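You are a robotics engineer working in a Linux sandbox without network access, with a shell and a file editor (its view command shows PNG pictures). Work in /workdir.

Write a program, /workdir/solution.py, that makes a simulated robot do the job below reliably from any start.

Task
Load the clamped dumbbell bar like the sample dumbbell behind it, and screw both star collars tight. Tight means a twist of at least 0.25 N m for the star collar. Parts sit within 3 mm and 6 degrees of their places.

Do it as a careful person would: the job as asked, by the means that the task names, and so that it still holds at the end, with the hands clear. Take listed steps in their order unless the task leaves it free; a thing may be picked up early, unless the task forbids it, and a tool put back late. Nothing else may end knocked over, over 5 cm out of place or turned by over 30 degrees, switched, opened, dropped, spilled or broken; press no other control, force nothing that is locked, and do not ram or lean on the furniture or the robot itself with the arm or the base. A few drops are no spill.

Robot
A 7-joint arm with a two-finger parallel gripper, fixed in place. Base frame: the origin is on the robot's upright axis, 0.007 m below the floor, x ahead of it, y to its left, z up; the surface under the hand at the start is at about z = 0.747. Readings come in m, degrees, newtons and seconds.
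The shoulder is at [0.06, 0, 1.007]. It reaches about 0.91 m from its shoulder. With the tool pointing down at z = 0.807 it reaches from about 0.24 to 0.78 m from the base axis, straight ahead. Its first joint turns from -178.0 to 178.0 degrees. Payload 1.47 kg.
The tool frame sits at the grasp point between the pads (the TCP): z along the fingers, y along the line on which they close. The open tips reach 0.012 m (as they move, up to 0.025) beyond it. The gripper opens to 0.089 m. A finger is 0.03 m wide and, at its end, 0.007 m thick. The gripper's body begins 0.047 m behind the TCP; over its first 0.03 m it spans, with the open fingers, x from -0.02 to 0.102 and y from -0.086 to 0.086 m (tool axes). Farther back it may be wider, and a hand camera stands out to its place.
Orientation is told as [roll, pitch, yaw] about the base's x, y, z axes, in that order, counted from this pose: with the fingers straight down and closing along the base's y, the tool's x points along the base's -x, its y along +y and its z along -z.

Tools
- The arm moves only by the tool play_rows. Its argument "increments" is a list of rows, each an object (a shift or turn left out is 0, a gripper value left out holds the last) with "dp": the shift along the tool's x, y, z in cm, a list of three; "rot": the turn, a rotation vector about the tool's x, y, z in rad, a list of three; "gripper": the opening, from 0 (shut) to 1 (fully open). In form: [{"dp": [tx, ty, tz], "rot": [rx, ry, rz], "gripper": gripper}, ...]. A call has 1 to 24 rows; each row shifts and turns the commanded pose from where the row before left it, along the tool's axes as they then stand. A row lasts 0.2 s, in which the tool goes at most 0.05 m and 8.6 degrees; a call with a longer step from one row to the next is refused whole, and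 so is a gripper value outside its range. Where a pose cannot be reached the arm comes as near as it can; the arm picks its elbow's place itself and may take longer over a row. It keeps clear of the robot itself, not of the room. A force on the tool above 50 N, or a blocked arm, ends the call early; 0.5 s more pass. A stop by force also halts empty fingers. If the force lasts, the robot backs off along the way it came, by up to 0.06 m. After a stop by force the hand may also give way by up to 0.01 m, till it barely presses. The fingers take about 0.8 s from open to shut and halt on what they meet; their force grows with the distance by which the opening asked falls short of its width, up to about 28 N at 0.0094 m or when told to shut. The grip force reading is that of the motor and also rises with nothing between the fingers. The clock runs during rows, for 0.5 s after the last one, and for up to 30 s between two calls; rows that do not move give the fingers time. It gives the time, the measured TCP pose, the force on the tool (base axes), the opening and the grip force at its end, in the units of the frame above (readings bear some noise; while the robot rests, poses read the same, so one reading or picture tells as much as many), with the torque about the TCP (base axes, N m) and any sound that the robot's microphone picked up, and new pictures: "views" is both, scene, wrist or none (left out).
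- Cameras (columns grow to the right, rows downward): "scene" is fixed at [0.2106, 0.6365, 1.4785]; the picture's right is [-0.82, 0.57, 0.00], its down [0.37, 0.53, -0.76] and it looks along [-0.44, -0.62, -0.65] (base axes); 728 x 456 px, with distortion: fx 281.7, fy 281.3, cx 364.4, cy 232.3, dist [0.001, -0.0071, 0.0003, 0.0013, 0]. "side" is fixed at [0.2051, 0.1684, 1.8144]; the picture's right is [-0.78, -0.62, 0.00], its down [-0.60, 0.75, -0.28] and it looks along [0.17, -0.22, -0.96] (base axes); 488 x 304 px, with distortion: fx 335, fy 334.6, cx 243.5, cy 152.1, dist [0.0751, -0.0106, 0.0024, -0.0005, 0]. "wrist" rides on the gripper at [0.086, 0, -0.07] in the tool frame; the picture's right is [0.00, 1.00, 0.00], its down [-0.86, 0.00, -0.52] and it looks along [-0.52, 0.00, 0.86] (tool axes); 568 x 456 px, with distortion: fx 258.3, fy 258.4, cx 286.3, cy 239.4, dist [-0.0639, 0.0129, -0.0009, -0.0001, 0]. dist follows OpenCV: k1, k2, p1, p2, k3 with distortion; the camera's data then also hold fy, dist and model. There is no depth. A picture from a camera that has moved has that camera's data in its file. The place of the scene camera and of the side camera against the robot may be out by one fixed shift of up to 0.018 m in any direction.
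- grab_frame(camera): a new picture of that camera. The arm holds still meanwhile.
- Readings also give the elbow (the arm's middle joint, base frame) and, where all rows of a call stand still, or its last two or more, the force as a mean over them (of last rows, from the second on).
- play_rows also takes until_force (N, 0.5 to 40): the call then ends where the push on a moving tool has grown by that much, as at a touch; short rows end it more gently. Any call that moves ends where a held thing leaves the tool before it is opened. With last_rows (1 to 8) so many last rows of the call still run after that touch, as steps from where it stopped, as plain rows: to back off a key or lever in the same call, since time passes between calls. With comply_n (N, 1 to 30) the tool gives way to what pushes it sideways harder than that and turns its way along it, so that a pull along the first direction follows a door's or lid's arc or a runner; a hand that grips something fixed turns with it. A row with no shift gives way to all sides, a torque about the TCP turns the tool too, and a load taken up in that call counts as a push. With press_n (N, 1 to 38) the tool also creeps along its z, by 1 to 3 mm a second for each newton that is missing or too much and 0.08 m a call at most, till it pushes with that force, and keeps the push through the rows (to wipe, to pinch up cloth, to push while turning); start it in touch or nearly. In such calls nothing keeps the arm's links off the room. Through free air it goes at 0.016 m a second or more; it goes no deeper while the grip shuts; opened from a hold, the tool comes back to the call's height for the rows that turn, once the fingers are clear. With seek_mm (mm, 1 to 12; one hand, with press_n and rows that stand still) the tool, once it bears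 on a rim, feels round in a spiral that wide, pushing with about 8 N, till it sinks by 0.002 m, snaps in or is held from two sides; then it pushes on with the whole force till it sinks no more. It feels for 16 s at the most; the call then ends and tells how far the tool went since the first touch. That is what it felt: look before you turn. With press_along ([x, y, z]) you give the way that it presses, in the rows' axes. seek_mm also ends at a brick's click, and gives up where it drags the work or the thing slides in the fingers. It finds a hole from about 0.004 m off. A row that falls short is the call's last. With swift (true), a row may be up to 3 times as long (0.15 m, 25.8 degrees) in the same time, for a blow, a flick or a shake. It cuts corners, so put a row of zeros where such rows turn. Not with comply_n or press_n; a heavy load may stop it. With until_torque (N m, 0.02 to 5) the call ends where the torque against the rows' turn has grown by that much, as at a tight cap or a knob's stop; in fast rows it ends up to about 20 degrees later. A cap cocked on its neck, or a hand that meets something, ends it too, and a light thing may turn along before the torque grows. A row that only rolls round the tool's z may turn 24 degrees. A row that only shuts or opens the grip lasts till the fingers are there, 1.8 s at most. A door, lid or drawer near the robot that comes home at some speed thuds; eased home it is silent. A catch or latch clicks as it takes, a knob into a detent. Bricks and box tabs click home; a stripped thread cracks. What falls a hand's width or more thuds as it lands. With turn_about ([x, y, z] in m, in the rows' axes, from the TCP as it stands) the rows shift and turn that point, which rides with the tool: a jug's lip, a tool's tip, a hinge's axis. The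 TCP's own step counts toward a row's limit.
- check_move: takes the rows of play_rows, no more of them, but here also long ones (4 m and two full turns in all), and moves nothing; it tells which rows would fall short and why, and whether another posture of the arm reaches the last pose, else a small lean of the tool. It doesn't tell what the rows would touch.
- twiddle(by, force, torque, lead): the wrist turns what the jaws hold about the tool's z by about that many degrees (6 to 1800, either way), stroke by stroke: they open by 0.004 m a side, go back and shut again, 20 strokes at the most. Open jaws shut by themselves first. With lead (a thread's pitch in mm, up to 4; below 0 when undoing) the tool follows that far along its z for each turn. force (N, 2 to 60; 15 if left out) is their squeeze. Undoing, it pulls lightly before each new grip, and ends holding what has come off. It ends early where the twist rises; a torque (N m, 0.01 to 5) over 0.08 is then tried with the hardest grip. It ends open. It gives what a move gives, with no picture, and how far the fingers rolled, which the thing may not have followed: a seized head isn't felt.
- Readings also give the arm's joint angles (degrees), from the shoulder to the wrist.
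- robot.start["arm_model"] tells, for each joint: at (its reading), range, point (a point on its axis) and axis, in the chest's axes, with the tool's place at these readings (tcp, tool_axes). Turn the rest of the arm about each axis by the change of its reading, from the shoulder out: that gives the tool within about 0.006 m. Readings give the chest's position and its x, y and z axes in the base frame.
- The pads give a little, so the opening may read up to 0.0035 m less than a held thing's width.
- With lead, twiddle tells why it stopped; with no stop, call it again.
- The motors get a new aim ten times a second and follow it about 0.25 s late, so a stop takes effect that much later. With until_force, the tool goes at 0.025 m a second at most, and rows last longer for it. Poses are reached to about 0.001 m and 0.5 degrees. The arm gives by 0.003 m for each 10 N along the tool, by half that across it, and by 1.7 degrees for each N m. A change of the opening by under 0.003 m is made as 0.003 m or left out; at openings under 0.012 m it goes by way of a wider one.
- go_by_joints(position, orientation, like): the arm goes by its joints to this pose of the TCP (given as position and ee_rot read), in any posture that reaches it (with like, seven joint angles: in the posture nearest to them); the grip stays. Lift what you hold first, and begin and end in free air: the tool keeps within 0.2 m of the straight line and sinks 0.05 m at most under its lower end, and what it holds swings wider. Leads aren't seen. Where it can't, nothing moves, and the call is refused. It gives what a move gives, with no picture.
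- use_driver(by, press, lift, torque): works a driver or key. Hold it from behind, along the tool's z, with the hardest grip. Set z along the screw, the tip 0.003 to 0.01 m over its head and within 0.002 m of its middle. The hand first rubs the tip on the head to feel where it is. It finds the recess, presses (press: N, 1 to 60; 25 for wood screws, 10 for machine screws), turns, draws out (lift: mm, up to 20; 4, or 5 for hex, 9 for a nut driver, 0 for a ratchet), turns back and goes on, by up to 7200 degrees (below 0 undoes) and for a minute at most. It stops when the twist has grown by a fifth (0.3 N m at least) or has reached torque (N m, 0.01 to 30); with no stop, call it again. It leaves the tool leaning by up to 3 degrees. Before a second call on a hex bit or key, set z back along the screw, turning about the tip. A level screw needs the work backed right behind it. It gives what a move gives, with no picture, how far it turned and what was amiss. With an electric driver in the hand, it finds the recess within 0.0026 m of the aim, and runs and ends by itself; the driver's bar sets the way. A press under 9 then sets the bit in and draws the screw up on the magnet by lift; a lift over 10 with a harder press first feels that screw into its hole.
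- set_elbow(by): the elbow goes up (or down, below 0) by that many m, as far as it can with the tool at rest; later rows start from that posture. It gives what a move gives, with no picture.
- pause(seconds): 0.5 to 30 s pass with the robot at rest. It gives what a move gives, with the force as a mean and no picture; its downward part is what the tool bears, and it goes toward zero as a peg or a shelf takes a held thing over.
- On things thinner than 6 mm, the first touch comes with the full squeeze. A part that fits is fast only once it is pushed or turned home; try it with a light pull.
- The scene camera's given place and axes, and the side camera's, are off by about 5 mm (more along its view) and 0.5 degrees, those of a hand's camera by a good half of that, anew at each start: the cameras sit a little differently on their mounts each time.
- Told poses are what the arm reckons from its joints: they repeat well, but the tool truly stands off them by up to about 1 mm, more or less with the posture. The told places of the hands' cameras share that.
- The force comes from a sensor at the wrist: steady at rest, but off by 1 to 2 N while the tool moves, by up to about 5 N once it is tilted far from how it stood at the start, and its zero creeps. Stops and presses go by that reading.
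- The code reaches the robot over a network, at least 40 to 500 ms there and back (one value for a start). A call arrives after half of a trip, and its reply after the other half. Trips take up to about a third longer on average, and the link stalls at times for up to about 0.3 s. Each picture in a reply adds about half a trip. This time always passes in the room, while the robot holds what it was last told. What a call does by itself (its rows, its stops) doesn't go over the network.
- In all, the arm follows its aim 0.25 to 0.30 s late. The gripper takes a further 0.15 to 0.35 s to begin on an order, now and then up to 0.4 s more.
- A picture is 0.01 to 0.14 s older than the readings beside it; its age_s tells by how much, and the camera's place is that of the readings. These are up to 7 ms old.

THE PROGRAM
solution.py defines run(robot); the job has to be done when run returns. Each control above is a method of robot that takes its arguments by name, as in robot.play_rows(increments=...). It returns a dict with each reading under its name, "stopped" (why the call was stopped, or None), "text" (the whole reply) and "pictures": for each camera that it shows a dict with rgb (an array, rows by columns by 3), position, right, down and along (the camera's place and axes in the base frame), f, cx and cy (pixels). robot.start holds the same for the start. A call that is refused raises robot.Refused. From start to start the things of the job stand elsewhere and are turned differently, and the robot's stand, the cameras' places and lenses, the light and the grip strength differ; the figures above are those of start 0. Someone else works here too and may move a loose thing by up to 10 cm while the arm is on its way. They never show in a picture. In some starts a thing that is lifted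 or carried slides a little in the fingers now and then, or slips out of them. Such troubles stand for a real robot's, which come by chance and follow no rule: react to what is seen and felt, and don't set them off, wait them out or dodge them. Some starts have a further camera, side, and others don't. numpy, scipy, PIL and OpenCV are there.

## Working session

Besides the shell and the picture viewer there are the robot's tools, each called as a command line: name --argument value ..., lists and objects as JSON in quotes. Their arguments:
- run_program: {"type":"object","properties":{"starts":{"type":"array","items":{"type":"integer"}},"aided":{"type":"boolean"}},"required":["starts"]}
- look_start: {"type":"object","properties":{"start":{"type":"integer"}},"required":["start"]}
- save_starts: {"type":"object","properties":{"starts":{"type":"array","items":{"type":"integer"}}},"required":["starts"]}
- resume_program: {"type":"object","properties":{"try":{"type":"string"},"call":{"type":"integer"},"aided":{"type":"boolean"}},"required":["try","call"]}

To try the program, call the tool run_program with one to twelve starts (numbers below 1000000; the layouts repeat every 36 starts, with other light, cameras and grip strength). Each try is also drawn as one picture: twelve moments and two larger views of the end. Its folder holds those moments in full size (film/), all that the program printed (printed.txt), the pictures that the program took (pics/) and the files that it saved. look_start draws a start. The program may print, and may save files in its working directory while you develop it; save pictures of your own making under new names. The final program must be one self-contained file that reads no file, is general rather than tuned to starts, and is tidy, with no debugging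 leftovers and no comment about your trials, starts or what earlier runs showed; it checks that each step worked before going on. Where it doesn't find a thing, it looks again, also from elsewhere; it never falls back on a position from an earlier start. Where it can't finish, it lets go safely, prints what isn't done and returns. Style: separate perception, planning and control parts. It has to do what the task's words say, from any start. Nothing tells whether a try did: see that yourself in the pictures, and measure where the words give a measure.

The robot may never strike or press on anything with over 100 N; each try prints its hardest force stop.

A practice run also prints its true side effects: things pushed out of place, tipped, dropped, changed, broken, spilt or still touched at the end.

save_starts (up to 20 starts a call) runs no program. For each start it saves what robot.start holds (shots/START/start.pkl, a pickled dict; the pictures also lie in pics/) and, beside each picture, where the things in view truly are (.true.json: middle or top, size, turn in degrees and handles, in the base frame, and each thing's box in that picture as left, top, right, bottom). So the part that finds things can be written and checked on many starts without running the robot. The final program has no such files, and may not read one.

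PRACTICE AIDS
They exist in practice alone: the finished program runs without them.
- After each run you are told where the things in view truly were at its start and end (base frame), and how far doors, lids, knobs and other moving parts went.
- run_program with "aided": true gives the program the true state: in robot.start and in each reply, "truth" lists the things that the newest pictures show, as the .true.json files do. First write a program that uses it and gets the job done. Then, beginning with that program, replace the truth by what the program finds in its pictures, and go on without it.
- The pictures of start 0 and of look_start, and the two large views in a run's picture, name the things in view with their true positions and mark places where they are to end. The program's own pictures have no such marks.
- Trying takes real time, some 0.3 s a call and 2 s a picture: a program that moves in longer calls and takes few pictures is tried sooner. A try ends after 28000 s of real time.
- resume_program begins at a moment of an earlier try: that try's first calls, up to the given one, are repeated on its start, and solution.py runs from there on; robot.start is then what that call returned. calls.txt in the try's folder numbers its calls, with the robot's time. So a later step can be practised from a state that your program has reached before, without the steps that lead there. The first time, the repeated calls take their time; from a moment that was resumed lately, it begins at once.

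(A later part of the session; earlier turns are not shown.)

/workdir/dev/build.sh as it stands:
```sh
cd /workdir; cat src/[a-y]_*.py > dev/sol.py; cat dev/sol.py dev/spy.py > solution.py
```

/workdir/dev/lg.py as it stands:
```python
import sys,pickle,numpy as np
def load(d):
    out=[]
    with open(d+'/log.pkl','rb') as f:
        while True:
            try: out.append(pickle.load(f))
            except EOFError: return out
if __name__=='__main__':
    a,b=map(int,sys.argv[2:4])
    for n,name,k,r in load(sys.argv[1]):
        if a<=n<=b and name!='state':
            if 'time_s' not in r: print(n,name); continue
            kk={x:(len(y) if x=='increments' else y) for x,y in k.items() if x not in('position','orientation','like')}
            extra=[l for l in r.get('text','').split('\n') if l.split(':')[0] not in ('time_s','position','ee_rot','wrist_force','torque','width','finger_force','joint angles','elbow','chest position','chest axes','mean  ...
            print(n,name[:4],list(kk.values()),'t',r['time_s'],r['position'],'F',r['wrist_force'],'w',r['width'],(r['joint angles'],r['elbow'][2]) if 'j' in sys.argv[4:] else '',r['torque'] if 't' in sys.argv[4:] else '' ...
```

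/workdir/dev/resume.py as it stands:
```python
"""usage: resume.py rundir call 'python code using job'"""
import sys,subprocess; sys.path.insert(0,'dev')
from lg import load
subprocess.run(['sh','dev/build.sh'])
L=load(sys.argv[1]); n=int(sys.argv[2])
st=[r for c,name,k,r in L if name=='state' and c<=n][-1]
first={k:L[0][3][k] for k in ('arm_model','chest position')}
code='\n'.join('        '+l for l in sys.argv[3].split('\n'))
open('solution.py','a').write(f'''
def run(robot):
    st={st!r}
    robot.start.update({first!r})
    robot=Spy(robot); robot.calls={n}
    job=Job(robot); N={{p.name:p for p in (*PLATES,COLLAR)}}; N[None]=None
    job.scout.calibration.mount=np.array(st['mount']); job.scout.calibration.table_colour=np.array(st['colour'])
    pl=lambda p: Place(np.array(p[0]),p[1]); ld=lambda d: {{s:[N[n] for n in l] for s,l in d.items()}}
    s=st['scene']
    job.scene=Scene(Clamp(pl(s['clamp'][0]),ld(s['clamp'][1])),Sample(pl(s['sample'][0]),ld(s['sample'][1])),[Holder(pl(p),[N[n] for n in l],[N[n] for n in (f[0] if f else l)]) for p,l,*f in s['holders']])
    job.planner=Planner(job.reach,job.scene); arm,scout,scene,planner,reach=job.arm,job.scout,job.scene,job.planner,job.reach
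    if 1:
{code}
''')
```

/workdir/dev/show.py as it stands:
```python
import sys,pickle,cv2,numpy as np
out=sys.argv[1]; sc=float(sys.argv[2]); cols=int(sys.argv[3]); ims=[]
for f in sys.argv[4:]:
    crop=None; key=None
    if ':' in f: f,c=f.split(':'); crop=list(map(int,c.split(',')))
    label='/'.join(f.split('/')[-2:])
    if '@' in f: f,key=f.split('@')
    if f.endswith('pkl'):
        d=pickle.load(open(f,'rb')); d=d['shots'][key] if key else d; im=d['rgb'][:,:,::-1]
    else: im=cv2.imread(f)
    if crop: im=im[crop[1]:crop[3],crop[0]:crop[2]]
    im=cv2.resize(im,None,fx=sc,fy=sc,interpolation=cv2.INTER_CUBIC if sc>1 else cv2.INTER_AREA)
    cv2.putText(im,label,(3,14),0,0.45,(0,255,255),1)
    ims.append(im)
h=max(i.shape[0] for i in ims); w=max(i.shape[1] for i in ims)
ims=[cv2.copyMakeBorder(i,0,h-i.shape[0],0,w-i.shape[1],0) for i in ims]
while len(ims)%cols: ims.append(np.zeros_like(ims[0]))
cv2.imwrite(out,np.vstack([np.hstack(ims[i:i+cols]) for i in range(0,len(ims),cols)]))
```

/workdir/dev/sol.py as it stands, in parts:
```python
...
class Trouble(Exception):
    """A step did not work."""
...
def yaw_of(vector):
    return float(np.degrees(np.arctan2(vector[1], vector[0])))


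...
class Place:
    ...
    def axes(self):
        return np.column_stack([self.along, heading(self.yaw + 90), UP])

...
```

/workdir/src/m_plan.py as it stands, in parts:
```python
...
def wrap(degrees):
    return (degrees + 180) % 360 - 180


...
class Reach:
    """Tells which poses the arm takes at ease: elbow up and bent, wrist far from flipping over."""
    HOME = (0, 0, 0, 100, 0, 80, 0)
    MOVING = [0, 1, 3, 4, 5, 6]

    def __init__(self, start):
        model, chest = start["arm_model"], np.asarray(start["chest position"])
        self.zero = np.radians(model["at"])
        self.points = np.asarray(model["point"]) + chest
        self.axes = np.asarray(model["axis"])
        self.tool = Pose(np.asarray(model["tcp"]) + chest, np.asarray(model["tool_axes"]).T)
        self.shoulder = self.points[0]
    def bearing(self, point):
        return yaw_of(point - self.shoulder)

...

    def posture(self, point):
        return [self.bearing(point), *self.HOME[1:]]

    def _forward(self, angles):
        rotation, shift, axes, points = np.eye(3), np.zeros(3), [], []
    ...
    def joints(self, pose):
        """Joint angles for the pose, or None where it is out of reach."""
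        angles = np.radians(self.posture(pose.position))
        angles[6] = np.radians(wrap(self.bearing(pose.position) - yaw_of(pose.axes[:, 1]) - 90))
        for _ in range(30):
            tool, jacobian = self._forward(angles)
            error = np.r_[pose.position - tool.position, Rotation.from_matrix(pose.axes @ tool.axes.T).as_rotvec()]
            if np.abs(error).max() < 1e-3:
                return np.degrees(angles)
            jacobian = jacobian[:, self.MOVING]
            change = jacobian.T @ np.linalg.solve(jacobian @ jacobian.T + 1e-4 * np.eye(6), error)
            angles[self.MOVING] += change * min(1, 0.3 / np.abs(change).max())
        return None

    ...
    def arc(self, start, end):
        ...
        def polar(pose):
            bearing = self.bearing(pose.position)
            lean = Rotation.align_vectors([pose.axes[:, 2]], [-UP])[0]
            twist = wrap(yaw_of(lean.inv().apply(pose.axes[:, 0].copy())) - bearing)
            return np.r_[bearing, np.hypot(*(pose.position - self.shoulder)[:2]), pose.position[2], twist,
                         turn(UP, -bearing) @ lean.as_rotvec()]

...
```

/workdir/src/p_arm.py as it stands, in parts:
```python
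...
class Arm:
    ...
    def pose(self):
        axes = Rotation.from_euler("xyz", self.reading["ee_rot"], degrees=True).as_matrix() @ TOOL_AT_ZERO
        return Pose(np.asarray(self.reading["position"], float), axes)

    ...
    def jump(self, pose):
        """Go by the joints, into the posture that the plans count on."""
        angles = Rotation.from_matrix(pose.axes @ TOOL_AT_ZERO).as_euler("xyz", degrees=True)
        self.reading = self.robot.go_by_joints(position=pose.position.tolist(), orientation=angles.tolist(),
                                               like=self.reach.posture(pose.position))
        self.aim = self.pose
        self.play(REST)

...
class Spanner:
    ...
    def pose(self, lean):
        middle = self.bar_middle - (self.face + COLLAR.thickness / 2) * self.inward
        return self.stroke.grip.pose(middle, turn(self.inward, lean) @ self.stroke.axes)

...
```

View /workdir/runs/015_start44/film.png

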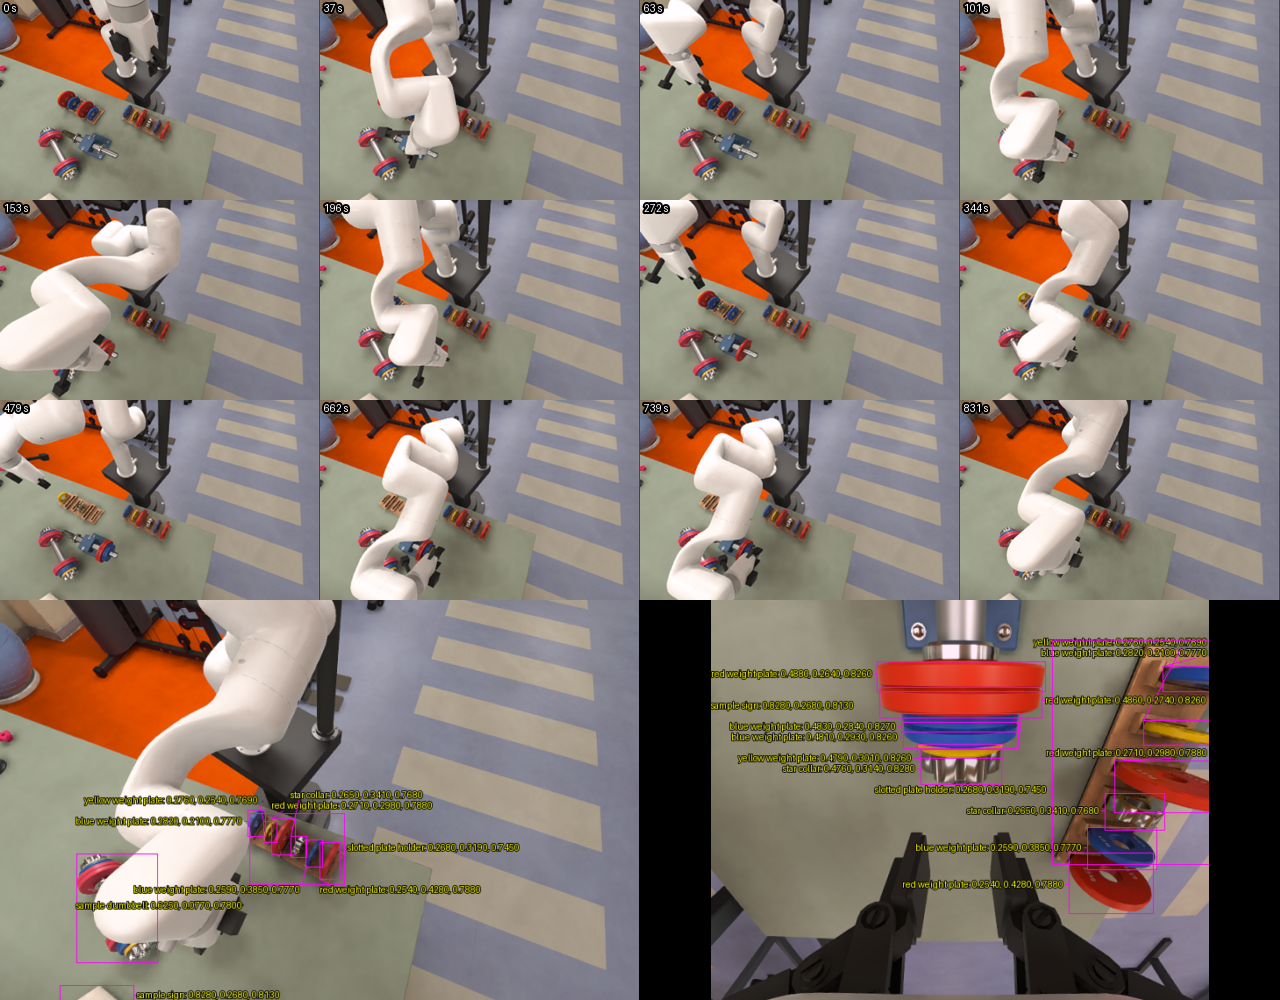

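```bash
cd /workdir && cat > dev/jj.py <<'E'
import sys; sys.path.insert(0,'dev')
from lg import load
import numpy as np
for run in sys.argv[1:]:
    L=[x for x in load(run) if x[1] not in('state','grab_frame')]
    print(run,'max|j3| %.0f min elbow z %.2f'%(max(abs(r['joint angles'][2]) for n,a,k,r in L),min(r['elbow'][2] for n,a,k,r in L)))
    for p,q in zip(L,L[1:]):
        if q[1]=='go_by_joints': print(' ',q[0],'dt %.1f'%(q[3]['time_s']-p[3]['time_s']),np.round(q[2]['position'],2),np.round(q[2]['orientation']),np.round(p[3]['joint angles']),'->',np.round(q[3]['joint angles']))
E
python dev/jj.py runs/015_start44 runs/014_start44 runs/014_start39 | cut -c1-220
```

```text
runs/015_start44 max|j3| 145 min elbow z 1.10
  253 dt 3.1 [ 0.41 -0.03  0.92] [  0.   0. -82.] [ 139.   24. -145.  145.   16.   56. -115.] -> [ 69. -49. -64. 142. -45.  72. -64.]
  264 dt 1.3 [0.47 0.35 0.93] [  0.   0. 104.] [ 95.  29. -64. 104.  28.  66.  97.] -> [102.  43. -80. 102.  45.  75.  88.]
  279 dt 1.0 [0.46 0.36 0.92] [  0.   0. 104.] [101.  40. -75. 102.  41.  71.  91.] -> [102.  44. -78. 102.  45.  73.  89.]
  287 dt 1.0 [0.47 0.34 0.92] [  0.   0. 104.] [102.  42. -79. 104.  44.  72.  87.] -> [102.  42. -79. 104.  44.  72.  87.]
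  352 dt 1.2 [0.46 0.36 0.92] [  0.   0. 104.] [ 94.  30. -62. 103.  30.  66.  98.] -> [102.  44. -78. 102.  45.  73.  88.]
runs/014_start44 max|j3| 145 min elbow z 0.99
  2 dt 3.2 [0.48 0.19 1.18] [  -0.   33. -155.] [  63.  -27.    0.  114.    0.   93. -116.] -> [ 25. -27.   0. 120.   0.  53.   0.]
  6 dt 3.2 [0.53 0.11 0.97] [  0.  35. -77.] [  29.   10.  -34.  110.   40.   78. -122.] -> [-72.  33.  83. 113.   2.  65. -94.]
  10 dt 1.2 [0.51 0.21 0.96] [  0.   0. -77.] [-44.  14.  74. 112. -15.  64. -67.] -> [-33.  10.  61. 112. -10.  64. -72.]
  14 dt 1.4 [0.48 0.18 0.95] [   0.   15. -157.] [-36. -20.  57. 135.  25.  42. -19.] -> [-16. -13.  38. 136.  13.  40. -10.]
  18 dt 2.2 [0.52 0.18 0.96] [  0.   0. 123.] [-20.   6.  43. 113.  -4.  63.  82.] -> [ 38.   4. -17. 113.   2.  63.  78.]
  24 dt 1.1 [ 0.57 -0.01  0.95] [  0.  23. 168.] [ 29.  -5. -29. 133. -15.  30.  23.] -> [ 29.  -5. -29. 133. -15.  30.  23.]
  28 dt 1.8 [0.57 0.18 0.94] [  0.  31. 167.] [ 38.   2. -14. 128. -36.  29.  65.] -> [ 76.   4. -53. 128. -33.  28.  62.]
  32 dt 2.5 [0.25 0.31 0.95] [   0.   15. -171.] [ 94. -28. -26. 146. -30.  56.  77.] -> [ 16. -37.  46. 147.  19.  52.  38.]
  45 dt 1.8 [0.47 0.34 0.98] [   0.    0. -166.] [ 16.  12.  26. 100.  -6.  69.  30.] -> [ 51.  12. -13. 100.   3.  69.  24.]
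  55 dt 2.1 [0.48 0.31 0.92] [  0.   0. 104.] [ 57.  13. -22. 110.   6.  58. 109.] -> [102.  41. -81. 108.  43.  71.  83.]
  63 dt 5.5 [ 0.42 -0.11  0.92] [0. 0. 8.] [  84.   48. -112.  137.   46.   73.  118.] -> [-116.  -92.   63.  133.   72.  110.  100.]
  73 dt 4.1 [0.47 0.34 0.98] [   0.    0. -166.] [-82. -73.  71.  93.  71. 107. -15.] -> [ 52.  12. -13. 100.   3.  69.  24.]
  133 dt 1.8 [0.61 0.08 0.99] [  0.  15. 167.] [ 31.   6. -22. 111.  -5.  50.  26.] -> [  2.   5.   9. 111.  -9.  50.  28.]
  137 dt 1.2 [0.25 0.32 0.99] [   0.   15. -173.] [ 26. -33.  34. 142.   7.  57.  47.] -> [ 17. -37.  42. 142.  15.  58.  40.]
  144 dt 2.4 [ 0.42 -0.11  0.92] [0. 0. 8.] [-41. -16.  24. 141.   8.  54. 150.] -> [-116.  -92.   63.  133.   72.  110.  100.]
  154 dt 4.1 [0.47 0.34 0.98] [   0.    0. -166.] [-83. -74.  70.  94.  72. 108. -16.] -> [ 52.  12. -13. 100.   3.  68.  24.]
  164 dt 2.1 [0.47 0.32 0.92] [  0.   0. 104.] [ 58.  14. -23. 109.   7.  58. 109.] -> [102.  42. -80. 106.  44.  72.  84.]
  172 dt 3.9 [0.4  0.07 0.92] [   0.    0. -172.] [ 140.   32. -132.  145.   27.   60.  -18.] -> [ 12. -21.   0. 146.   0.  55.   4.]
  181 dt 1.6 [0.47 0.34 0.97] [   0.    0. -166.] [ 25.  12.  16. 102.  -4.  66.  28.] -> [ 52.  12. -14. 102.   3.  66.  23.]
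  191 dt 2.1 [0.47 0.33 0.92] [  0.   0. 104.] [ 56.  14. -19. 108.   5.  58. 111.] -> [102.  42. -80. 106.  44.  72.  85.]
  199 dt 3.8 [ 0.42 -0.06  0.92] [   0.    0. -172.] [ 120.   26. -133.  142.   22.   58.  -35.] -> [-10. -17.  -0. 143.  -0.  54. -18.]
  208 dt 1.7 [0.47 0.34 0.97] [   0.    0. -166.] [ 17.  13.  25. 102.  -6.  67.  31.] -> [ 52.  12. -14. 101.   3.  67.  24.]
  218 dt 2.1 [0.47 0.34 0.92] [  0.   0. 104.] [ 57.  15. -19. 107.   6.  58. 112.] -> [102.  43. -80. 104.  45.  73.  86.]
  226 dt 4.7 [ 0.43 -0.15  0.92] [0. 0. 8.] [  75.   46. -108.  133.   46.   72.  114.] -> [-114.  -65.   72.  131.   59.   86.  104.]
  245 dt 4.7 [0.47 0.34 0.92] [  0.   0. 104.] [-76. -59.  89. 102.  60.  85.  79.] -> [102.  43. -79. 104.  45.  73.  87.]
  254 dt 3.3 [ 0.41 -0.03  0.92] [  0.   0. -82.] [ 139.   24. -145.  145.   16.   56. -115.] -> [ 69. -49. -64. 142. -45.  72. -65.]
  265 dt 1.5 [0.47 0.35 0.93] [  0.   0. 104.] [ 95.  29. -64. 104.  28.  66.  98.] -> [102.  44. -80. 102.  45.  75.  88.]
runs/014_start39 max|j3| 104 min elbow z 1.05
  2 dt 3.6 [0.48 0.19 1.18] [  -0.   33. -155.] [  47.    3.    2.   89.   -0.   88. -131.] -> [ 24. -27.   1. 121.   0.  53.  -0.]
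  5 dt 3.2 [0.3  0.39 1.18] [   0.   33. -121.] [ 24. -27.   1. 121.   0.  53.  -0.] -> [ 57. -27.   1. 121.   1.  53.  -1.]
  11 dt 2.4 [0.31 0.61 0.96] [  8.   1. -33.] [ 78.  33. -15.  76.   9.  64. -84.] -> [ 34.  43.  53.  74. -37.  71. -60.]
  15 dt 1.4 [0.32 0.59 0.95] [  -0.   15. -113.] [ 34.  30.  41.  91. -25.  52.  15.] -> [ 45.  27.  27.  92. -16.  50.   9.]
  19 dt 2.4 [0.33 0.6  0.96] [ -8.   1. 167.] [57. 32. 12. 77. -7. 64. 83.] -> [100.  43. -54.  75.  37.  71.  60.]
  23 dt 1.3 [0.24 0.64 0.97] [  0.  35. 167.] [113.  60. -62.  56.  15.  82.  83.] -> [115.  66. -75.  54.  28.  85.  78.]
  27 dt 2.2 [0.4  0.7  0.96] [   0.   31. -135.] [ 96.  56. -53.  64.  41.  47.   4.] -> [ 67.  44.  -1.  66. -15.  42.  30.]
  35 dt 1.7 [0.16 0.59 0.97] [   0.   15. -144.] [ 68.  18.  18.  99. -20.  56.  59.] -> [103.  18. -21.  99.  -6.  54.  50.]
  48 dt 1.5 [0.46 0.53 1.  ] [   0.    0. -125.] [ 63.  45. -22.  48.  15.  89.  -8.] -> [53. 44.  1. 47. -0. 89. -1.]
  58 dt 1.9 [0.43 0.55 0.93] [  0.   0. -35.] [ 46.  43.  18.  62. -13.  76. -83.] -> [ 26.  56.  61.  60. -47.  86. -69.]
  66 dt 1.7 [0.09 0.68 0.93] [ 0. -6. 37.] [  59.   59.   65.   58.  -56.   86. -108.] -> [  57.   74.   94.   56.  -85.  101. -104.]
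  76 dt 2.9 [0.46 0.53 1.  ] [   0.    0. -125.] [ 28.  67.  93.  43. -77. 108.  19.] -> [52. 44.  1. 48. -1. 88. -1.]
  86 dt 2.0 [0.44 0.54 0.93] [  0.   0. -35.] [ 44.  43.  18.  62. -13.  77. -83.] -> [ 25.  56.  61.  60. -47.  86. -70.]
  94 dt 1.6 [0.13 0.66 0.93] [ 0.  0. 37.] [  52.   59.   68.   61.  -52.   88. -112.] -> [  50.   72.   91.   59.  -75.  100. -108.]
  104 dt 2.7 [0.46 0.53 0.99] [   0.    0. -125.] [ 24.  64.  84.  49. -66. 102.  20.] -> [53. 43.  1. 52. -0. 85. -2.]
  114 dt 2.1 [0.45 0.54 0.93] [  0.   0. -35.] [ 44.  43.  18.  62. -13.  76. -84.] -> [ 24.  56.  62.  60. -48.  87. -71.]
  122 dt 1.6 [0.24 0.52 0.93] [ 0.  0. 37.] [  10.   48.   83.  100.  -49.   78. -115.] -> [  12.   72.  101.   97.  -71.   98. -106.]
  132 dt 2.7 [0.46 0.53 0.99] [   0.    0. -125.] [ 26.  61.  77.  48. -60. 100.  19.] -> [52. 43.  1. 52. -1. 85. -1.]
  142 dt 2.0 [0.45 0.53 0.93] [  0.   0. -35.] [ 43.  43.  18.  63. -13.  76. -85.] -> [ 23.  57.  63.  60. -48.  87. -71.]
  150 dt 1.2 [0.21 0.55 0.93] [ 0.  0. 37.] [  19.   52.   81.   92.  -52.   82. -112.] -> [  19.   60.   89.   91.  -60.   88. -108.]
  160 dt 2.2 [0.46 0.53 0.98] [   0.    0. -125.] [ 28.  55.  61.  51. -46.  94.  16.] -> [52. 42.  1. 54. -1. 83. -1.]
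  209 dt 2.0 [0.46 0.53 0.93] [  0.   0. -35.] [ 41.  44.  20.  62. -14.  77. -86.] -> [ 22.  58.  64.  60. -49.  87. -72.]
  217 dt 1.8 [0.16 0.61 0.93] [  0.   0. -53.] [ 40.  49.  66.  77. -44.  81. -24.] -> [ 60.  35.  29.  78. -17.  71. -37.]
  227 dt 2.0 [0.47 0.52 0.94] [  0.   0. -35.] [ 37.  45.  27.  60. -19.  79. -84.] -> [ 22.  58.  65.  58. -50.  90. -72.]
```

```bash
cd /workdir && python - <<'E'
p='src/p_arm.py'; s=open(p).read()
s=s.replace('''        self.reading = self.robot.go_by_joints(position=pose.position.tolist(), orientation=angles.tolist(),
                                               like=self.reach.posture(pose.position))
''','''        joints = self.reach.joints(pose)
        if joints is None:
            raise Trouble("a pose is out of reach")
        self.reading = self.robot.go_by_joints(position=pose.position.tolist(), orientation=angles.tolist(),
                                               like=joints.tolist())
''')
open(p,'w').write(s)
p='src/m_plan.py'; s=open(p).read()
s=s.replace('''    def posture(self, point):
        return [self.bearing(point), *self.HOME[1:]]

''','')
s=s.replace('''        angles = np.radians(self.posture(pose.position))
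        angles[6] = np.radians(wrap(self.bearing(pose.position) - yaw_of(pose.axes[:, 1]) - 90))
''','''        bearing = self.bearing(pose.position)
        angles = np.radians([bearing, 0, 0, 100, 0, 80, wrap(bearing - yaw_of(pose.axes[:, 1]) - 90)])
''')
s=s.replace('''    HOME = (0, 0, 0, 100, 0, 80, 0)
''','')
open(p,'w').write(s)
E
python dev/resume.py runs/015_start44 350 'side=1
stroke=planner.stroke(side)
sp=Spanner(arm,scene,side,stroke,scene.seat(side))
job.come_over(sp.pose(stroke.rest),COLLAR_OPENING); print(arm.reading["joint angles"])
job.come_down(sp.pose(stroke.rest))
sp.swing(-29); arm.play([0.0])
ml=lambda: np.degrees(Rotation.from_matrix(arm.pose.axes @ stroke.axes.T).as_rotvec() @ sp.inward)
def step(d,n=2):
    arm.play([sp.pose(sp.lean+d),None,None]); t=[sp.twist]
    for _ in range(n): arm.play([None]); t.append(sp.twist)
    print("cmd %.2f meas %.2f w %.1f"%(sp.lean,ml(),1000*arm.width),np.round(t,2))
for _ in range(4): step(0.4)
for _ in range(14): step(-0.4,1)
for _ in range(6): step(-2,1)
for _ in range(6): step(2,1)
for _ in range(16): step(0.4,1)
'
```

```text
(no output)
```

resume_program --try "015_start44" --call 350 --aided true

```text
start 44: the program ran to its end; ended at 946 s after 102 calls; force stops 0; side effects: db right is still touched; picture: runs/016_start44/film.png
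truly, at the start (base frame, m): red weight plate middle [0.271, 0.298, 0.788], turned 7.0 degrees; red weight plate middle [0.254, 0.428, 0.788], turned 7.0 degrees; blue weight plate middle [0.282, 0.21, 0.777], turned 7.0 degrees; blue weight plate middle [0.259, 0.385, 0.777], turned 7.0 degrees; yellow weight plate middle [0.276, 0.254, 0.769], turned 7.0 degrees; red weight plate middle [0.403, 0.025, 0.788], turned 8.0 degrees; red weight plate middle [0.421, -0.106, 0.788], turned 8.0 degrees; blue weight plate middle [0.397, 0.069, 0.777], turned 8.0 degrees; blue weight plate middle [0.415, -0.062, 0.777], turned 8.0 degrees; yellow weight plate middle [0.426, -0.15, 0.769], turned 8.0 degrees; star collar middle [0.265, 0.341, 0.768], turned -82.0 degrees; star collar middle [0.409, -0.019, 0.768], turned -81.0 degrees; slotted plate holder middle [0.268, 0.319, 0.745], turned -83.0 degrees
truly, at the end (base frame, m): red weight plate middle [0.271, 0.298, 0.788], turned 7.0 degrees; red weight plate middle [0.254, 0.428, 0.788], turned 7.0 degrees; blue weight plate middle [0.282, 0.21, 0.777], turned 7.0 degrees; blue weight plate middle [0.259, 0.385, 0.777], turned 7.0 degrees; yellow weight plate middle [0.276, 0.254, 0.769], turned 7.0 degrees; red weight plate middle [0.488, 0.264, 0.826], turned 14.0 degrees; red weight plate middle [0.486, 0.274, 0.826], turned -166.0 degrees; blue weight plate middle [0.483, 0.284, 0.827], turned 14.0 degrees; blue weight plate middle [0.481, 0.293, 0.826], turned 14.0 degrees; yellow weight plate middle [0.479, 0.301, 0.826], turned -166.0 degrees; star collar middle [0.265, 0.341, 0.768], turned -82.0 degrees; star collar middle [0.476, 0.314, 0.827], turned -166.0 degrees; slotted plate holder middle [0.268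, 0.319, 0.745], turned -83.0 degrees; sample dumbbell middle [0.625, 0.077, 0.78], turned -103.0 degrees; sample sign middle [0.828, 0.268, 0.813], turned -84.0 degrees; slotted plate holder middle [0.412, -0.041, 0.745], turned -82.0 degrees
[37.6, 13.0, 0.2, 109.1, 0.0, 57.9, 114.1]
cmd -28.60 meas -28.30 w 54.0 [-0.41  0.05 -0.49]
cmd -28.20 meas -28.20 w 54.0 [-0.07 -0.29  0.05]
cmd -27.80 meas -27.80 w 54.0 [ 0.09  0.05 -0.05]
cmd -27.40 meas -27.30 w 53.6 [-0.38 -0.05 -0.31]
cmd -27.80 meas -27.50 w 53.6 [-0.39 -0.04]
cmd -28.20 meas -27.60 w 53.6 [-0.24 -0.18]
cmd -28.60 meas -28.40 w 53.6 [-0.13 -0.13]
cmd -29.00 meas -28.80 w 53.6 [-0.07 -0.08]
cmd -29.40 meas -29.20 w 53.6 [-0.06 -0.09]
cmd -29.80 meas -29.70 w 53.6 [-0.08 -0.05]
cmd -30.20 meas -30.10 w 53.6 [-0.09 -0.05]
cmd -30.60 meas -30.50 w 53.6 [-0.03 -0.02]
cmd -31.00 meas -30.90 w 53.6 [-0.03 -0.07]
cmd -31.40 meas -31.30 w 53.6 [-0.05 -0.04]
cmd -31.80 meas -31.80 w 53.6 [-0.   -0.09]
cmd -32.20 meas -32.20 w 53.6 [-0.03 -0.07]
cmd -32.60 meas -32.60 w 53.6 [-0.1  -0.03]
cmd -33.00 meas -33.00 w 53.6 [-0.1  -0.11]
cmd -35.00 meas -35.00 w 53.6 [-0.1  -0.09]
cmd -37.00 meas -37.00 w 53.6 [-0.07 -0.05]
cmd -39.00 meas -38.80 w 53.6 [-0.04 -0.13]
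cmd -41.00 meas -40.90 w 53.3 [-0.06 -0.11]
cmd -43.00 meas -43.00 w 53.3 [-0.12  0.  ]
cmd -45.00 meas -45.10 w 53.3 [-0.07 -0.1 ]
cmd -43.00 meas -42.90 w 52.7 [-0.04 -0.03]
cmd -41.00 meas -41.00 w 50.0 [-0.02 -0.08]
cmd -39.00 meas -38.90 w 50.0 [-0.01 -0.01]
cmd -37.00 meas -37.00 w 50.0 [ 0.01 -0.09]
cmd -35.00 meas -35.10 w 50.0 [-0.02 -0.  ]
cmd -33.00 meas -33.00 w 50.0 [-0.01 -0.07]
cmd -32.60 meas -32.30 w 50.0 [-0.1   0.01]
cmd -32.20 meas -32.30 w 50.0 [-0.02 -0.09]
cmd -31.80 meas -31.70 w 50.0 [0.03 0.03]
cmd -31.40 meas -31.70 w 50.0 [ 0.01 -0.09]
cmd -31.00 meas -31.00 w 50.0 [-0.03 -0.08]
cmd -30.60 meas -30.50 w 50.0 [-0.09 -0.05]
cmd -30.20 meas -30.50 w 50.0 [ 0.01 -0.08]
cmd -29.80 meas -29.80 w 50.0 [-0.09  0.02]
cmd -29.40 meas -29.30 w 50.0 [-0.07 -0.1 ]
cmd -29.00 meas -29.30 w 50.0 [ 0.01 -0.04]
cmd -28.60 meas -28.80 w 50.0 [-0.04 -0.01]
cmd -28.20 meas -28.40 w 50.0 [-0.   -0.06]
cmd -27.80 meas -27.80 w 50.0 [-0.03 -0.03]
cmd -27.40 meas -27.40 w 50.0 [-0.08 -0.05]
cmd -27.00 meas -27.40 w 50.0 [-0.1 -0.1]
cmd -26.60 meas -26.50 w 50.0 [-0.04 -0.  ]
```

```bash
cd /workdir && python dev/lg.py runs/016_start44 350 375 t | cut -c1-200; python dev/lg.py runs/016_start44 405 416 t | cut -c1-200; python - <<'E'
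import sys; sys.path.insert(0,'dev')
from lg import load
for run,a,b in (('runs/015_start44',338,350),('runs/016_start44',354,360)):
  for n,name,k,r in load(run):
    if a<=n<=b and name=='play_rows': print(n,r['ee_rot'],r['width'],r['finger_force'])
E
```

```text
351 play [6] t 820.0 [0.4745, 0.3218, 0.9177] F [0.4, 0.6, -0.4] w 0.0644  [-0.07, 0.07, -0.02] 
352 go_b [] t 822.3 [0.4741, 0.3213, 0.9174] F [0.1, 0.5, -0.5] w 0.0644  [-0.06, 0.02, -0.02] 
353 play [3] t 823.6 [0.4741, 0.3215, 0.9173] F [0.4, 0.5, -0.6] w 0.0644  [-0.05, 0.07, -0.02] 
354 play [17, 6] t 827.8 [0.4743, 0.3215, 0.8349] F [0.0, 0.5, -0.1] w 0.0644  [-0.05, 0.01, -0.03] 
355 play [8] t 830.2 [0.4777, 0.3224, 0.8344] F [0.6, 0.5, -0.5] w 0.0644  [-0.04, 0.12, 0.03] 
356 play [1] t 832.4 [0.4779, 0.3224, 0.8344] F [0.7, 0.6, -0.2] w 0.0544  [-0.05, 0.2, 0.05] 
357 play [3] t 833.8 [0.4778, 0.3225, 0.8343] F [-1.3, -0.9, 0.2] w 0.054  [0.24, -0.23, -0.02] 
358 play [1] t 834.8 [0.4778, 0.3225, 0.8343] F [0.4, 0.6, -0.3] w 0.054  [0.03, 0.19, 0.15] 
359 play [1] t 835.8 [0.4777, 0.3225, 0.8342] F [-1.1, -0.5, -0.5] w 0.054  [0.26, -0.31, 0.01] 
360 play [3] t 837.1 [0.4777, 0.3225, 0.8342] F [-0.7, -0.3, 0.6] w 0.054  [-0.01, 0.06, -0.02] 
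361 play [1] t 838.1 [0.4777, 0.3225, 0.8341] F [-0.1, 0.3, -0.4] w 0.054  [0.11, -0.14, -0.01] 
362 play [1] t 839.1 [0.4777, 0.3225, 0.8341] F [-0.4, 0.1, 0.4] w 0.054  [-0.08, 0.16, 0.01] 
363 play [3] t 840.4 [0.4776, 0.3224, 0.834] F [0.9, 0.6, -0.3] w 0.054  [-0.06, 0.21, -0.01] 
364 play [1] t 841.4 [0.4776, 0.3224, 0.834] F [0.8, 0.8, -0.5] w 0.054  [-0.08, 0.16, -0.03] 
365 play [1] t 842.4 [0.4776, 0.3224, 0.834] F [1.1, 0.9, -0.4] w 0.054  [0.0, 0.08, -0.06] 
366 play [3] t 844.5 [0.4775, 0.3224, 0.834] F [1.7, 1.3, -3.7] w 0.0536  [0.16, -0.22, -0.04] 
367 play [1] t 845.5 [0.4775, 0.3224, 0.8341] F [1.6, 0.9, -3.4] w 0.0536  [0.01, 0.08, 0.04] 
368 play [1] t 846.5 [0.4775, 0.3224, 0.8341] F [1.4, 0.9, -4.1] w 0.0536  [0.11, -0.16, -0.03] 
369 play [3] t 847.9 [0.4776, 0.3224, 0.8341] F [1.1, 0.3, -4.3] w 0.0536  [0.21, -0.22, -0.03] 
370 play [1] t 848.8 [0.4776, 0.3224, 0.8342] F [1.2, 0.2, -3.5] w 0.0536  [0.03, 0.1, 0.11] 
371 play [3] t 850.2 [0.4776, 0.3224, 0.8342] F [-0.2, -0.6, -0.4] w 0.0536  [0.14, -0.08, 0.01] 
372 play [1] t 851.2 [0.4776, 0.3224, 0.8342] F [0.0, -0.2, -0.1] w 0.0536  [0.13, -0.02, 0.08] 
373 play [3] t 852.6 [0.4777, 0.3225, 0.8341] F [0.4, 0.2, -0.2] w 0.0536  [0.13, 0.03, 0.08] 
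374 play [1] t 853.6 [0.4777, 0.3225, 0.8341] F [0.5, -0.1, -0.4] w 0.0536  [0.17, 0.04, 0.07] 
375 play [3] t 854.9 [0.4777, 0.3225, 0.8341] F [0.6, 0.3, -0.3] w 0.0536  [0.07, 0.08, 0.06] 
405 play [3] t 890.2 [0.4792, 0.323, 0.8331] F [-0.3, -0.2, -0.3] w 0.0533  [0.12, 0.04, 0.06] 
406 play [1] t 891.2 [0.4792, 0.323, 0.8331] F [0.4, -0.2, -0.3] w 0.0533  [0.12, 0.16, 0.09] 
407 play [3] t 892.6 [0.4796, 0.3233, 0.8331] F [-1.0, 2.6, -0.5] w 0.0533  [0.03, 0.07, -0.02] 
408 play [1] t 893.6 [0.4796, 0.3233, 0.8331] F [-1.1, 2.5, -0.4] w 0.0533  [0.05, 0.04, -0.02] 
409 play [3] t 895.0 [0.4798, 0.3232, 0.8338] F [1.6, 1.5, -0.5] w 0.0527  [0.03, 0.1, 0.08] 
410 play [1] t 895.9 [0.4798, 0.3232, 0.8338] F [2.1, 1.6, -0.5] w 0.0527  [-0.01, 0.1, 0.12] 
411 play [3] t 897.9 [0.479, 0.3232, 0.8334] F [-0.1, 3.1, -0.3] w 0.05  [-0.03, 0.1, 0.07] 
412 play [1] t 898.8 [0.479, 0.3232, 0.8334] F [-0.4, 3.0, -0.3] w 0.05  [-0.02, 0.04, 0.02] 
413 play [3] t 900.2 [0.4788, 0.3231, 0.8336] F [0.1, 3.3, -0.4] w 0.05  [0.18, 0.16, 0.0] 
414 play [1] t 901.2 [0.4788, 0.3231, 0.8336] F [-0.3, 3.1, -0.4] w 0.05  [0.0, 0.12, 0.15] 
415 play [3] t 902.6 [0.4786, 0.323, 0.8338] F [-0.5, 2.9, -0.5] w 0.05  [0.12, 0.17, 0.09] 
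416 play [1] t 903.5 [0.4786, 0.323, 0.8338] F [-0.3, 3.1, -0.5] w 0.05  [0.25, 0.1, 0.0] 
338 [36.9, 0.1, 104.1] 0.0644 0.0
339 [36.8, 0.1, 104.1] 0.05 26.4
340 [7.1, -0.1, 103.9] 0.05 27.2
341 [-23.1, 0.0, 104.0] 0.05 26.2
342 [37.2, 0.1, 103.5] 0.0644 0.0
343 [37.0, 0.1, 103.5] 0.05 26.8
344 [30.4, -0.1, 103.6] 0.05 27.1
345 [30.6, -0.1, 103.6] 0.05 26.6
346 [30.4, -0.1, 103.6] 0.05 26.2
347 [30.0, -0.1, 103.6] 0.05 26.7
348 [0.4, 0.1, 103.8] 0.0644 0.0
349 [0.4, 0.1, 103.8] 0.0644 0.1
350 [0.4, 0.1, 103.7] 0.0644 0.0
354 [0.1, 0.0, 103.8] 0.0644 0.1
355 [29.0, -0.2, 103.8] 0.0644 0.0
356 [28.7, -0.2, 103.7] 0.0544 27.0
357 [28.4, 0.0, 103.8] 0.054 26.5
358 [28.3, 0.1, 103.8] 0.054 26.6
359 [28.3, 0.1, 103.8] 0.054 26.1
360 [28.2, 0.0, 103.7] 0.054 25.9
```

```bash
cd /workdir && python dev/resume.py runs/015_start44 347 'side=1
stroke=planner.stroke(side)
sp=Spanner(arm,scene,side,stroke,scene.seat(side))
ml=lambda: np.degrees(Rotation.from_matrix(arm.pose.axes @ stroke.axes.T).as_rotvec() @ sp.inward)
arm.play([COLLAR_OPENING]+REST); sp.free_torque=arm.torque; print(arm.torque)
arm.play([0.0]); print("regrip",arm.width,ml())
def step(d,n=2):
    arm.play([sp.pose(sp.lean+d),None,None]); t=[sp.twist]
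    for _ in range(n): arm.play([None]); t.append(sp.twist)
    for _ in range(2): arm.reading=robot.pause(seconds=0.5); t.append(sp.twist)
    print("cmd %.2f meas %.2f w %.1f"%(sp.lean,ml(),1000*arm.width),np.round(t,2),np.round(arm.force@scene.clamp.place.axes,1))
    return np.mean(t)
for _ in range(24):
    if step(1)>0.9: break
print(arm.reading["text"])
arm.play([COLLAR_OPENING]+REST); arm.play([0.0]); print("regrip",arm.width,ml())
for _ in range(10): step(-0.5)
'
```

```text
(no output)
```

resume_program --try "015_start44" --call 347 --aided true

```text
start 44: the program ran to its end; ended at 914 s after 84 calls; force stops 0; side effects: db right is still touched; picture: runs/017_start44/film.png
truly, at the start (base frame, m): red weight plate middle [0.271, 0.298, 0.788], turned 7.0 degrees; red weight plate middle [0.254, 0.428, 0.788], turned 7.0 degrees; blue weight plate middle [0.282, 0.21, 0.777], turned 7.0 degrees; blue weight plate middle [0.259, 0.385, 0.777], turned 7.0 degrees; yellow weight plate middle [0.276, 0.254, 0.769], turned 7.0 degrees; red weight plate middle [0.403, 0.025, 0.788], turned 8.0 degrees; red weight plate middle [0.421, -0.106, 0.788], turned 8.0 degrees; blue weight plate middle [0.397, 0.069, 0.777], turned 8.0 degrees; blue weight plate middle [0.415, -0.062, 0.777], turned 8.0 degrees; yellow weight plate middle [0.426, -0.15, 0.769], turned 8.0 degrees; star collar middle [0.265, 0.341, 0.768], turned -82.0 degrees; star collar middle [0.409, -0.019, 0.768], turned -81.0 degrees; slotted plate holder middle [0.268, 0.319, 0.745], turned -83.0 degrees
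truly, at the end (base frame, m): red weight plate middle [0.271, 0.298, 0.788], turned 7.0 degrees; red weight plate middle [0.254, 0.428, 0.788], turned 7.0 degrees; blue weight plate middle [0.282, 0.21, 0.777], turned 7.0 degrees; blue weight plate middle [0.259, 0.385, 0.777], turned 7.0 degrees; yellow weight plate middle [0.276, 0.254, 0.769], turned 7.0 degrees; red weight plate middle [0.488, 0.264, 0.826], turned 14.0 degrees; red weight plate middle [0.486, 0.274, 0.826], turned -166.0 degrees; blue weight plate middle [0.483, 0.284, 0.827], turned 14.0 degrees; blue weight plate middle [0.481, 0.293, 0.826], turned 14.0 degrees; yellow weight plate middle [0.479, 0.301, 0.827], turned 14.0 degrees; star collar middle [0.265, 0.341, 0.768], turned -82.0 degrees; star collar middle [0.476, 0.314, 0.828], turned -166.0 degrees; slotted plate holder middle [0.268, 0.319, 0.745], turned -83.0 degrees; sample dumbbell middle [0.625, 0.077, 0.78], turned -103.0 degrees; sample sign middle [0.828, 0.268, 0.813], turned -84.0 degrees; slotted plate holder middle [0.412, -0.041, 0.745], turned -82.0 degrees
[-0.06  0.08  0.  ]
regrip 0.05 -14.399903713389563
cmd -13.30 meas -13.40 w 50.0 [ 0.73  0.73 -0.14  0.78  0.69] [ 2.5 -3.9 -2.6]
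cmd -12.30 meas -12.40 w 50.0 [0.75 0.9  0.05 0.81 0.04] [ 2.6 -4.5 -2.6]
cmd -11.30 meas -11.80 w 50.0 [0.52 0.11 1.02 0.95 0.97] [ 2.3 -4.4 -2.6]
cmd -10.30 meas -11.00 w 50.4 [0.45 0.8  0.9  1.08 1.04] [ 2.9 -5.6 -2.4]
cmd -9.30 meas -10.00 w 50.4 [0.96 0.98 0.98 0.24 0.83] [ 2.6 -5.2 -1.9]
cmd -8.30 meas -8.90 w 50.8 [0.81 0.85 1.12 0.86 1.03] [ 3.  -5.  -1.8]
time_s: 850.9
position: [0.4754, 0.3215, 0.8352]
ee_rot: [8.9, 0.2, 104.0]
wrist_force: [5.6, 4.8, -2.0]
mean force: [4.13, 4.07, -1.84]
torque: [-0.34, 1.07, 0.01]
width: 0.0508
finger_force: 27.0
joint angles: [82.2, 39.2, -55.5, 102.4, 36.9, 67.8, 88.5]
elbow: [0.1309, 0.2001, 1.2149]
chest position: [0.0001, 0.0001, 1.0071]
chest axes: [[1.0, 0.0, -0.0002], [0.0, 1.0, -0.0001], [0.0002, 0.0001, 1.0]]
regrip 0.0508 -9.099992846981577
cmd -8.80 meas -9.20 w 50.8 [0.77 0.41 0.97 0.38 0.99] [ 2.7 -4.  -2.4]
cmd -9.30 meas -9.30 w 50.4 [0.18 0.79 0.2  0.22 0.17] [ 3.1 -3.2 -2.8]
cmd -9.80 meas -10.00 w 50.4 [0.12 0.05 0.84 0.1  0.75] [ 3.2 -2.1 -2.7]
cmd -10.30 meas -10.10 w 50.4 [-0.01 -0.09  0.01  0.06 -0.12] [ 3.3 -2.1 -2.8]
cmd -10.80 meas -10.40 w 50.0 [-0.26  0.58  0.68 -0.24 -0.18] [ 3.4 -1.2 -0.4]
cmd -11.30 meas -10.90 w 50.0 [-0.25 -0.41  0.47 -0.4   0.12] [ 3.3 -1.1 -0.4]
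cmd -11.80 meas -11.20 w 50.0 [-0.41 -0.09  0.36 -0.39  0.24] [ 3.2 -0.7 -0.5]
cmd -12.30 meas -11.70 w 50.0 [-0.27  0.23 -0.47  0.48  0.37] [ 3.2  0.2 -0.5]
cmd -12.80 meas -12.00 w 50.0 [-0.61 -0.69 -0.41  0.09 -0.69] [ 3.5 -0.5 -0.7]
cmd -13.30 meas -12.60 w 50.0 [-0.76  0.18  0.23 -0.79 -0.75] [ 1.9  3.1 -1.9]
```

```bash
cd /workdir; head -22 runs/014_start42/printed.txt; python dev/lg.py runs/014_start42 36 56 | cut -c1-200; ls runs/014_start42/*.pkl | head -20; python dev/show.py tmp/a.png 1 2 runs/014_start42/v0{0,1,2,3}*.pkl
```

```text
== t=0 call 0 finding the things ()
overview 25 0.56
overview 36 0.50
load -1 ['red', 'red', 'blue', 'blue', 'yellow']
load 1 ['red', 'red', 'blue', 'blue', 'yellow']
holder ['yellow', 'red', 'blue', 'collar', 'red', 'blue']
holder ['blue', 'yellow', 'red', 'collar', 'blue', 'red']
survey [0.98 0.92 0.95 0.92]
== t=62 call 39 putting on a red plate (-1,)
  room Sample [0.0199 0.002  0.    ]
  again Sample 0.99 [-0.  -0.2  0. ] 0.0
  on sample [-1.1 -0.8  1.8] [-0.      0.     -0.0067]
  rolled [-0.77 -0.74 -1.07] [ 0.0392  0.0039 -0.0098]
  again Sample 0.99 [-0.3 -0.1  0. ] -0.1
  room Sample [0.0199 0.0019 0.    ]
  again Sample 0.99 [0.1 0.1 0. ] 0.1
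  on sample [-1.2 -1.1  1.7] [ 0.0002 -0.0014 -0.0068]
  rolled [-0.69 -0.47 -1.23] [ 0.0392  0.0025 -0.0096]
  again Sample 0.95 [ 0.2 -0.1  0. ] 0.0
  room Sample [0.0199 0.002  0.    ]
  again Sample 0.97 [0.1 0.1 0. ] 0.0
  on sample [-0.9 -0.6  1.9] [-0.0001 -0.     -0.0067]
36 play [17] t 58.9 [0.4086, 0.591, 0.9517] F [-0.5, -0.4, -0.7] w 0.0888   
37 go_b [] t 60.8 [0.4097, 0.5917, 0.9491] F [-0.5, -0.5, -0.8] w 0.0888   
38 play [3] t 62.0 [0.4098, 0.5918, 0.9491] F [-0.1, -0.5, -0.8] w 0.0888   
39 grab_frame
40 play [13] t 68.2 [0.6723, 0.4117, 0.9835] F [-0.9, -0.6, -0.9] w 0.0888   
41 go_b [] t 69.7 [0.6713, 0.4117, 0.9836] F [-0.6, -0.7, -1.0] w 0.0888   
42 play [3] t 71.0 [0.6716, 0.4114, 0.9834] F [-1.0, -0.5, -0.9] w 0.0888   
43 grab_frame
44 play [24] t 77.9 [0.6993, 0.3387, 0.9158] F [-0.7, -0.8, -0.9] w 0.0   
45 play [3] t 79.3 [0.6995, 0.3383, 0.9158] F [-0.7, -0.8, -0.9] w 0.0   
46 go_b [] t 82.2 [0.6988, 0.338, 0.9161] F [-0.9, -0.6, -1.2] w 0.0   
47 play [3] t 84.3 [0.6988, 0.338, 0.9161] F [-0.8, -0.5, -1.2] w 0.0   
48 play [13, 6] t 87.5 [0.7238, 0.3402, 0.8606] F [-0.8, -0.6, -0.9] w 0.0   
49 play [19, 4] t 90.5 [0.7235, 0.3402, 0.8534] F [-1.1, -0.5, -0.5] w 0.0   ["stopped in row 12: the force on the tool changed by as much as was asked; the commanded pose now lies on the row's line, 
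50 play [2] t 91.5 [0.7237, 0.3402, 0.8535] F [-1.1, -0.8, 1.8] w 0.0   
51 play [21, 20] t 96.4 [0.7627, 0.3445, 0.85] F [-1.1, -0.8, -1.0] w 0.0   
52 play [3] t 97.7 [0.7629, 0.3441, 0.8504] F [-0.7, -0.7, -1.0] w 0.0   
53 play [6] t 99.5 [0.7629, 0.344, 0.8601] F [-0.6, -0.6, -1.3] w 0.0   
54 play [1] t 100.4 [0.7629, 0.344, 0.8602] F [-0.6, -0.7, -1.3] w 0.0   
55 play [5] t 102.0 [0.7388, 0.3413, 0.9154] F [-0.8, -0.8, -1.0] w 0.0   
56 play [24] t 108.6 [0.672, 0.4109, 0.9821] F [-0.7, -0.4, -1.1] w 0.0888   
runs/014_start42/log.pkl
runs/014_start42/v004.pkl
runs/014_start42/v007.pkl
runs/014_start42/v009.pkl
runs/014_start42/v013.pkl
runs/014_start42/v017.pkl
runs/014_start42/v021.pkl
runs/014_start42/v025.pkl
runs/014_start42/v029.pkl
runs/014_start42/v031.pkl
runs/014_start42/v035.pkl
runs/014_start42/v039.pkl
runs/014_start42/v043.pkl
runs/014_start42/v060.pkl
runs/014_start42/v062.pkl
runs/014_start42/v079.pkl
runs/014_start42/v081.pkl
runs/014_start42/v098.pkl
runs/014_start42/v100.pkl
runs/014_start42/v117.pkl
```

```bash
cd /workdir && python dev/show.py tmp/a.png 1 3 runs/014_start42/v009.pkl runs/014_start42/v013.pkl runs/014_start42/v025.pkl runs/014_start42/v029.pkl runs/014_start42/v031.pkl runs/014_start42/v043.pkl
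```

```text
(no output)
```

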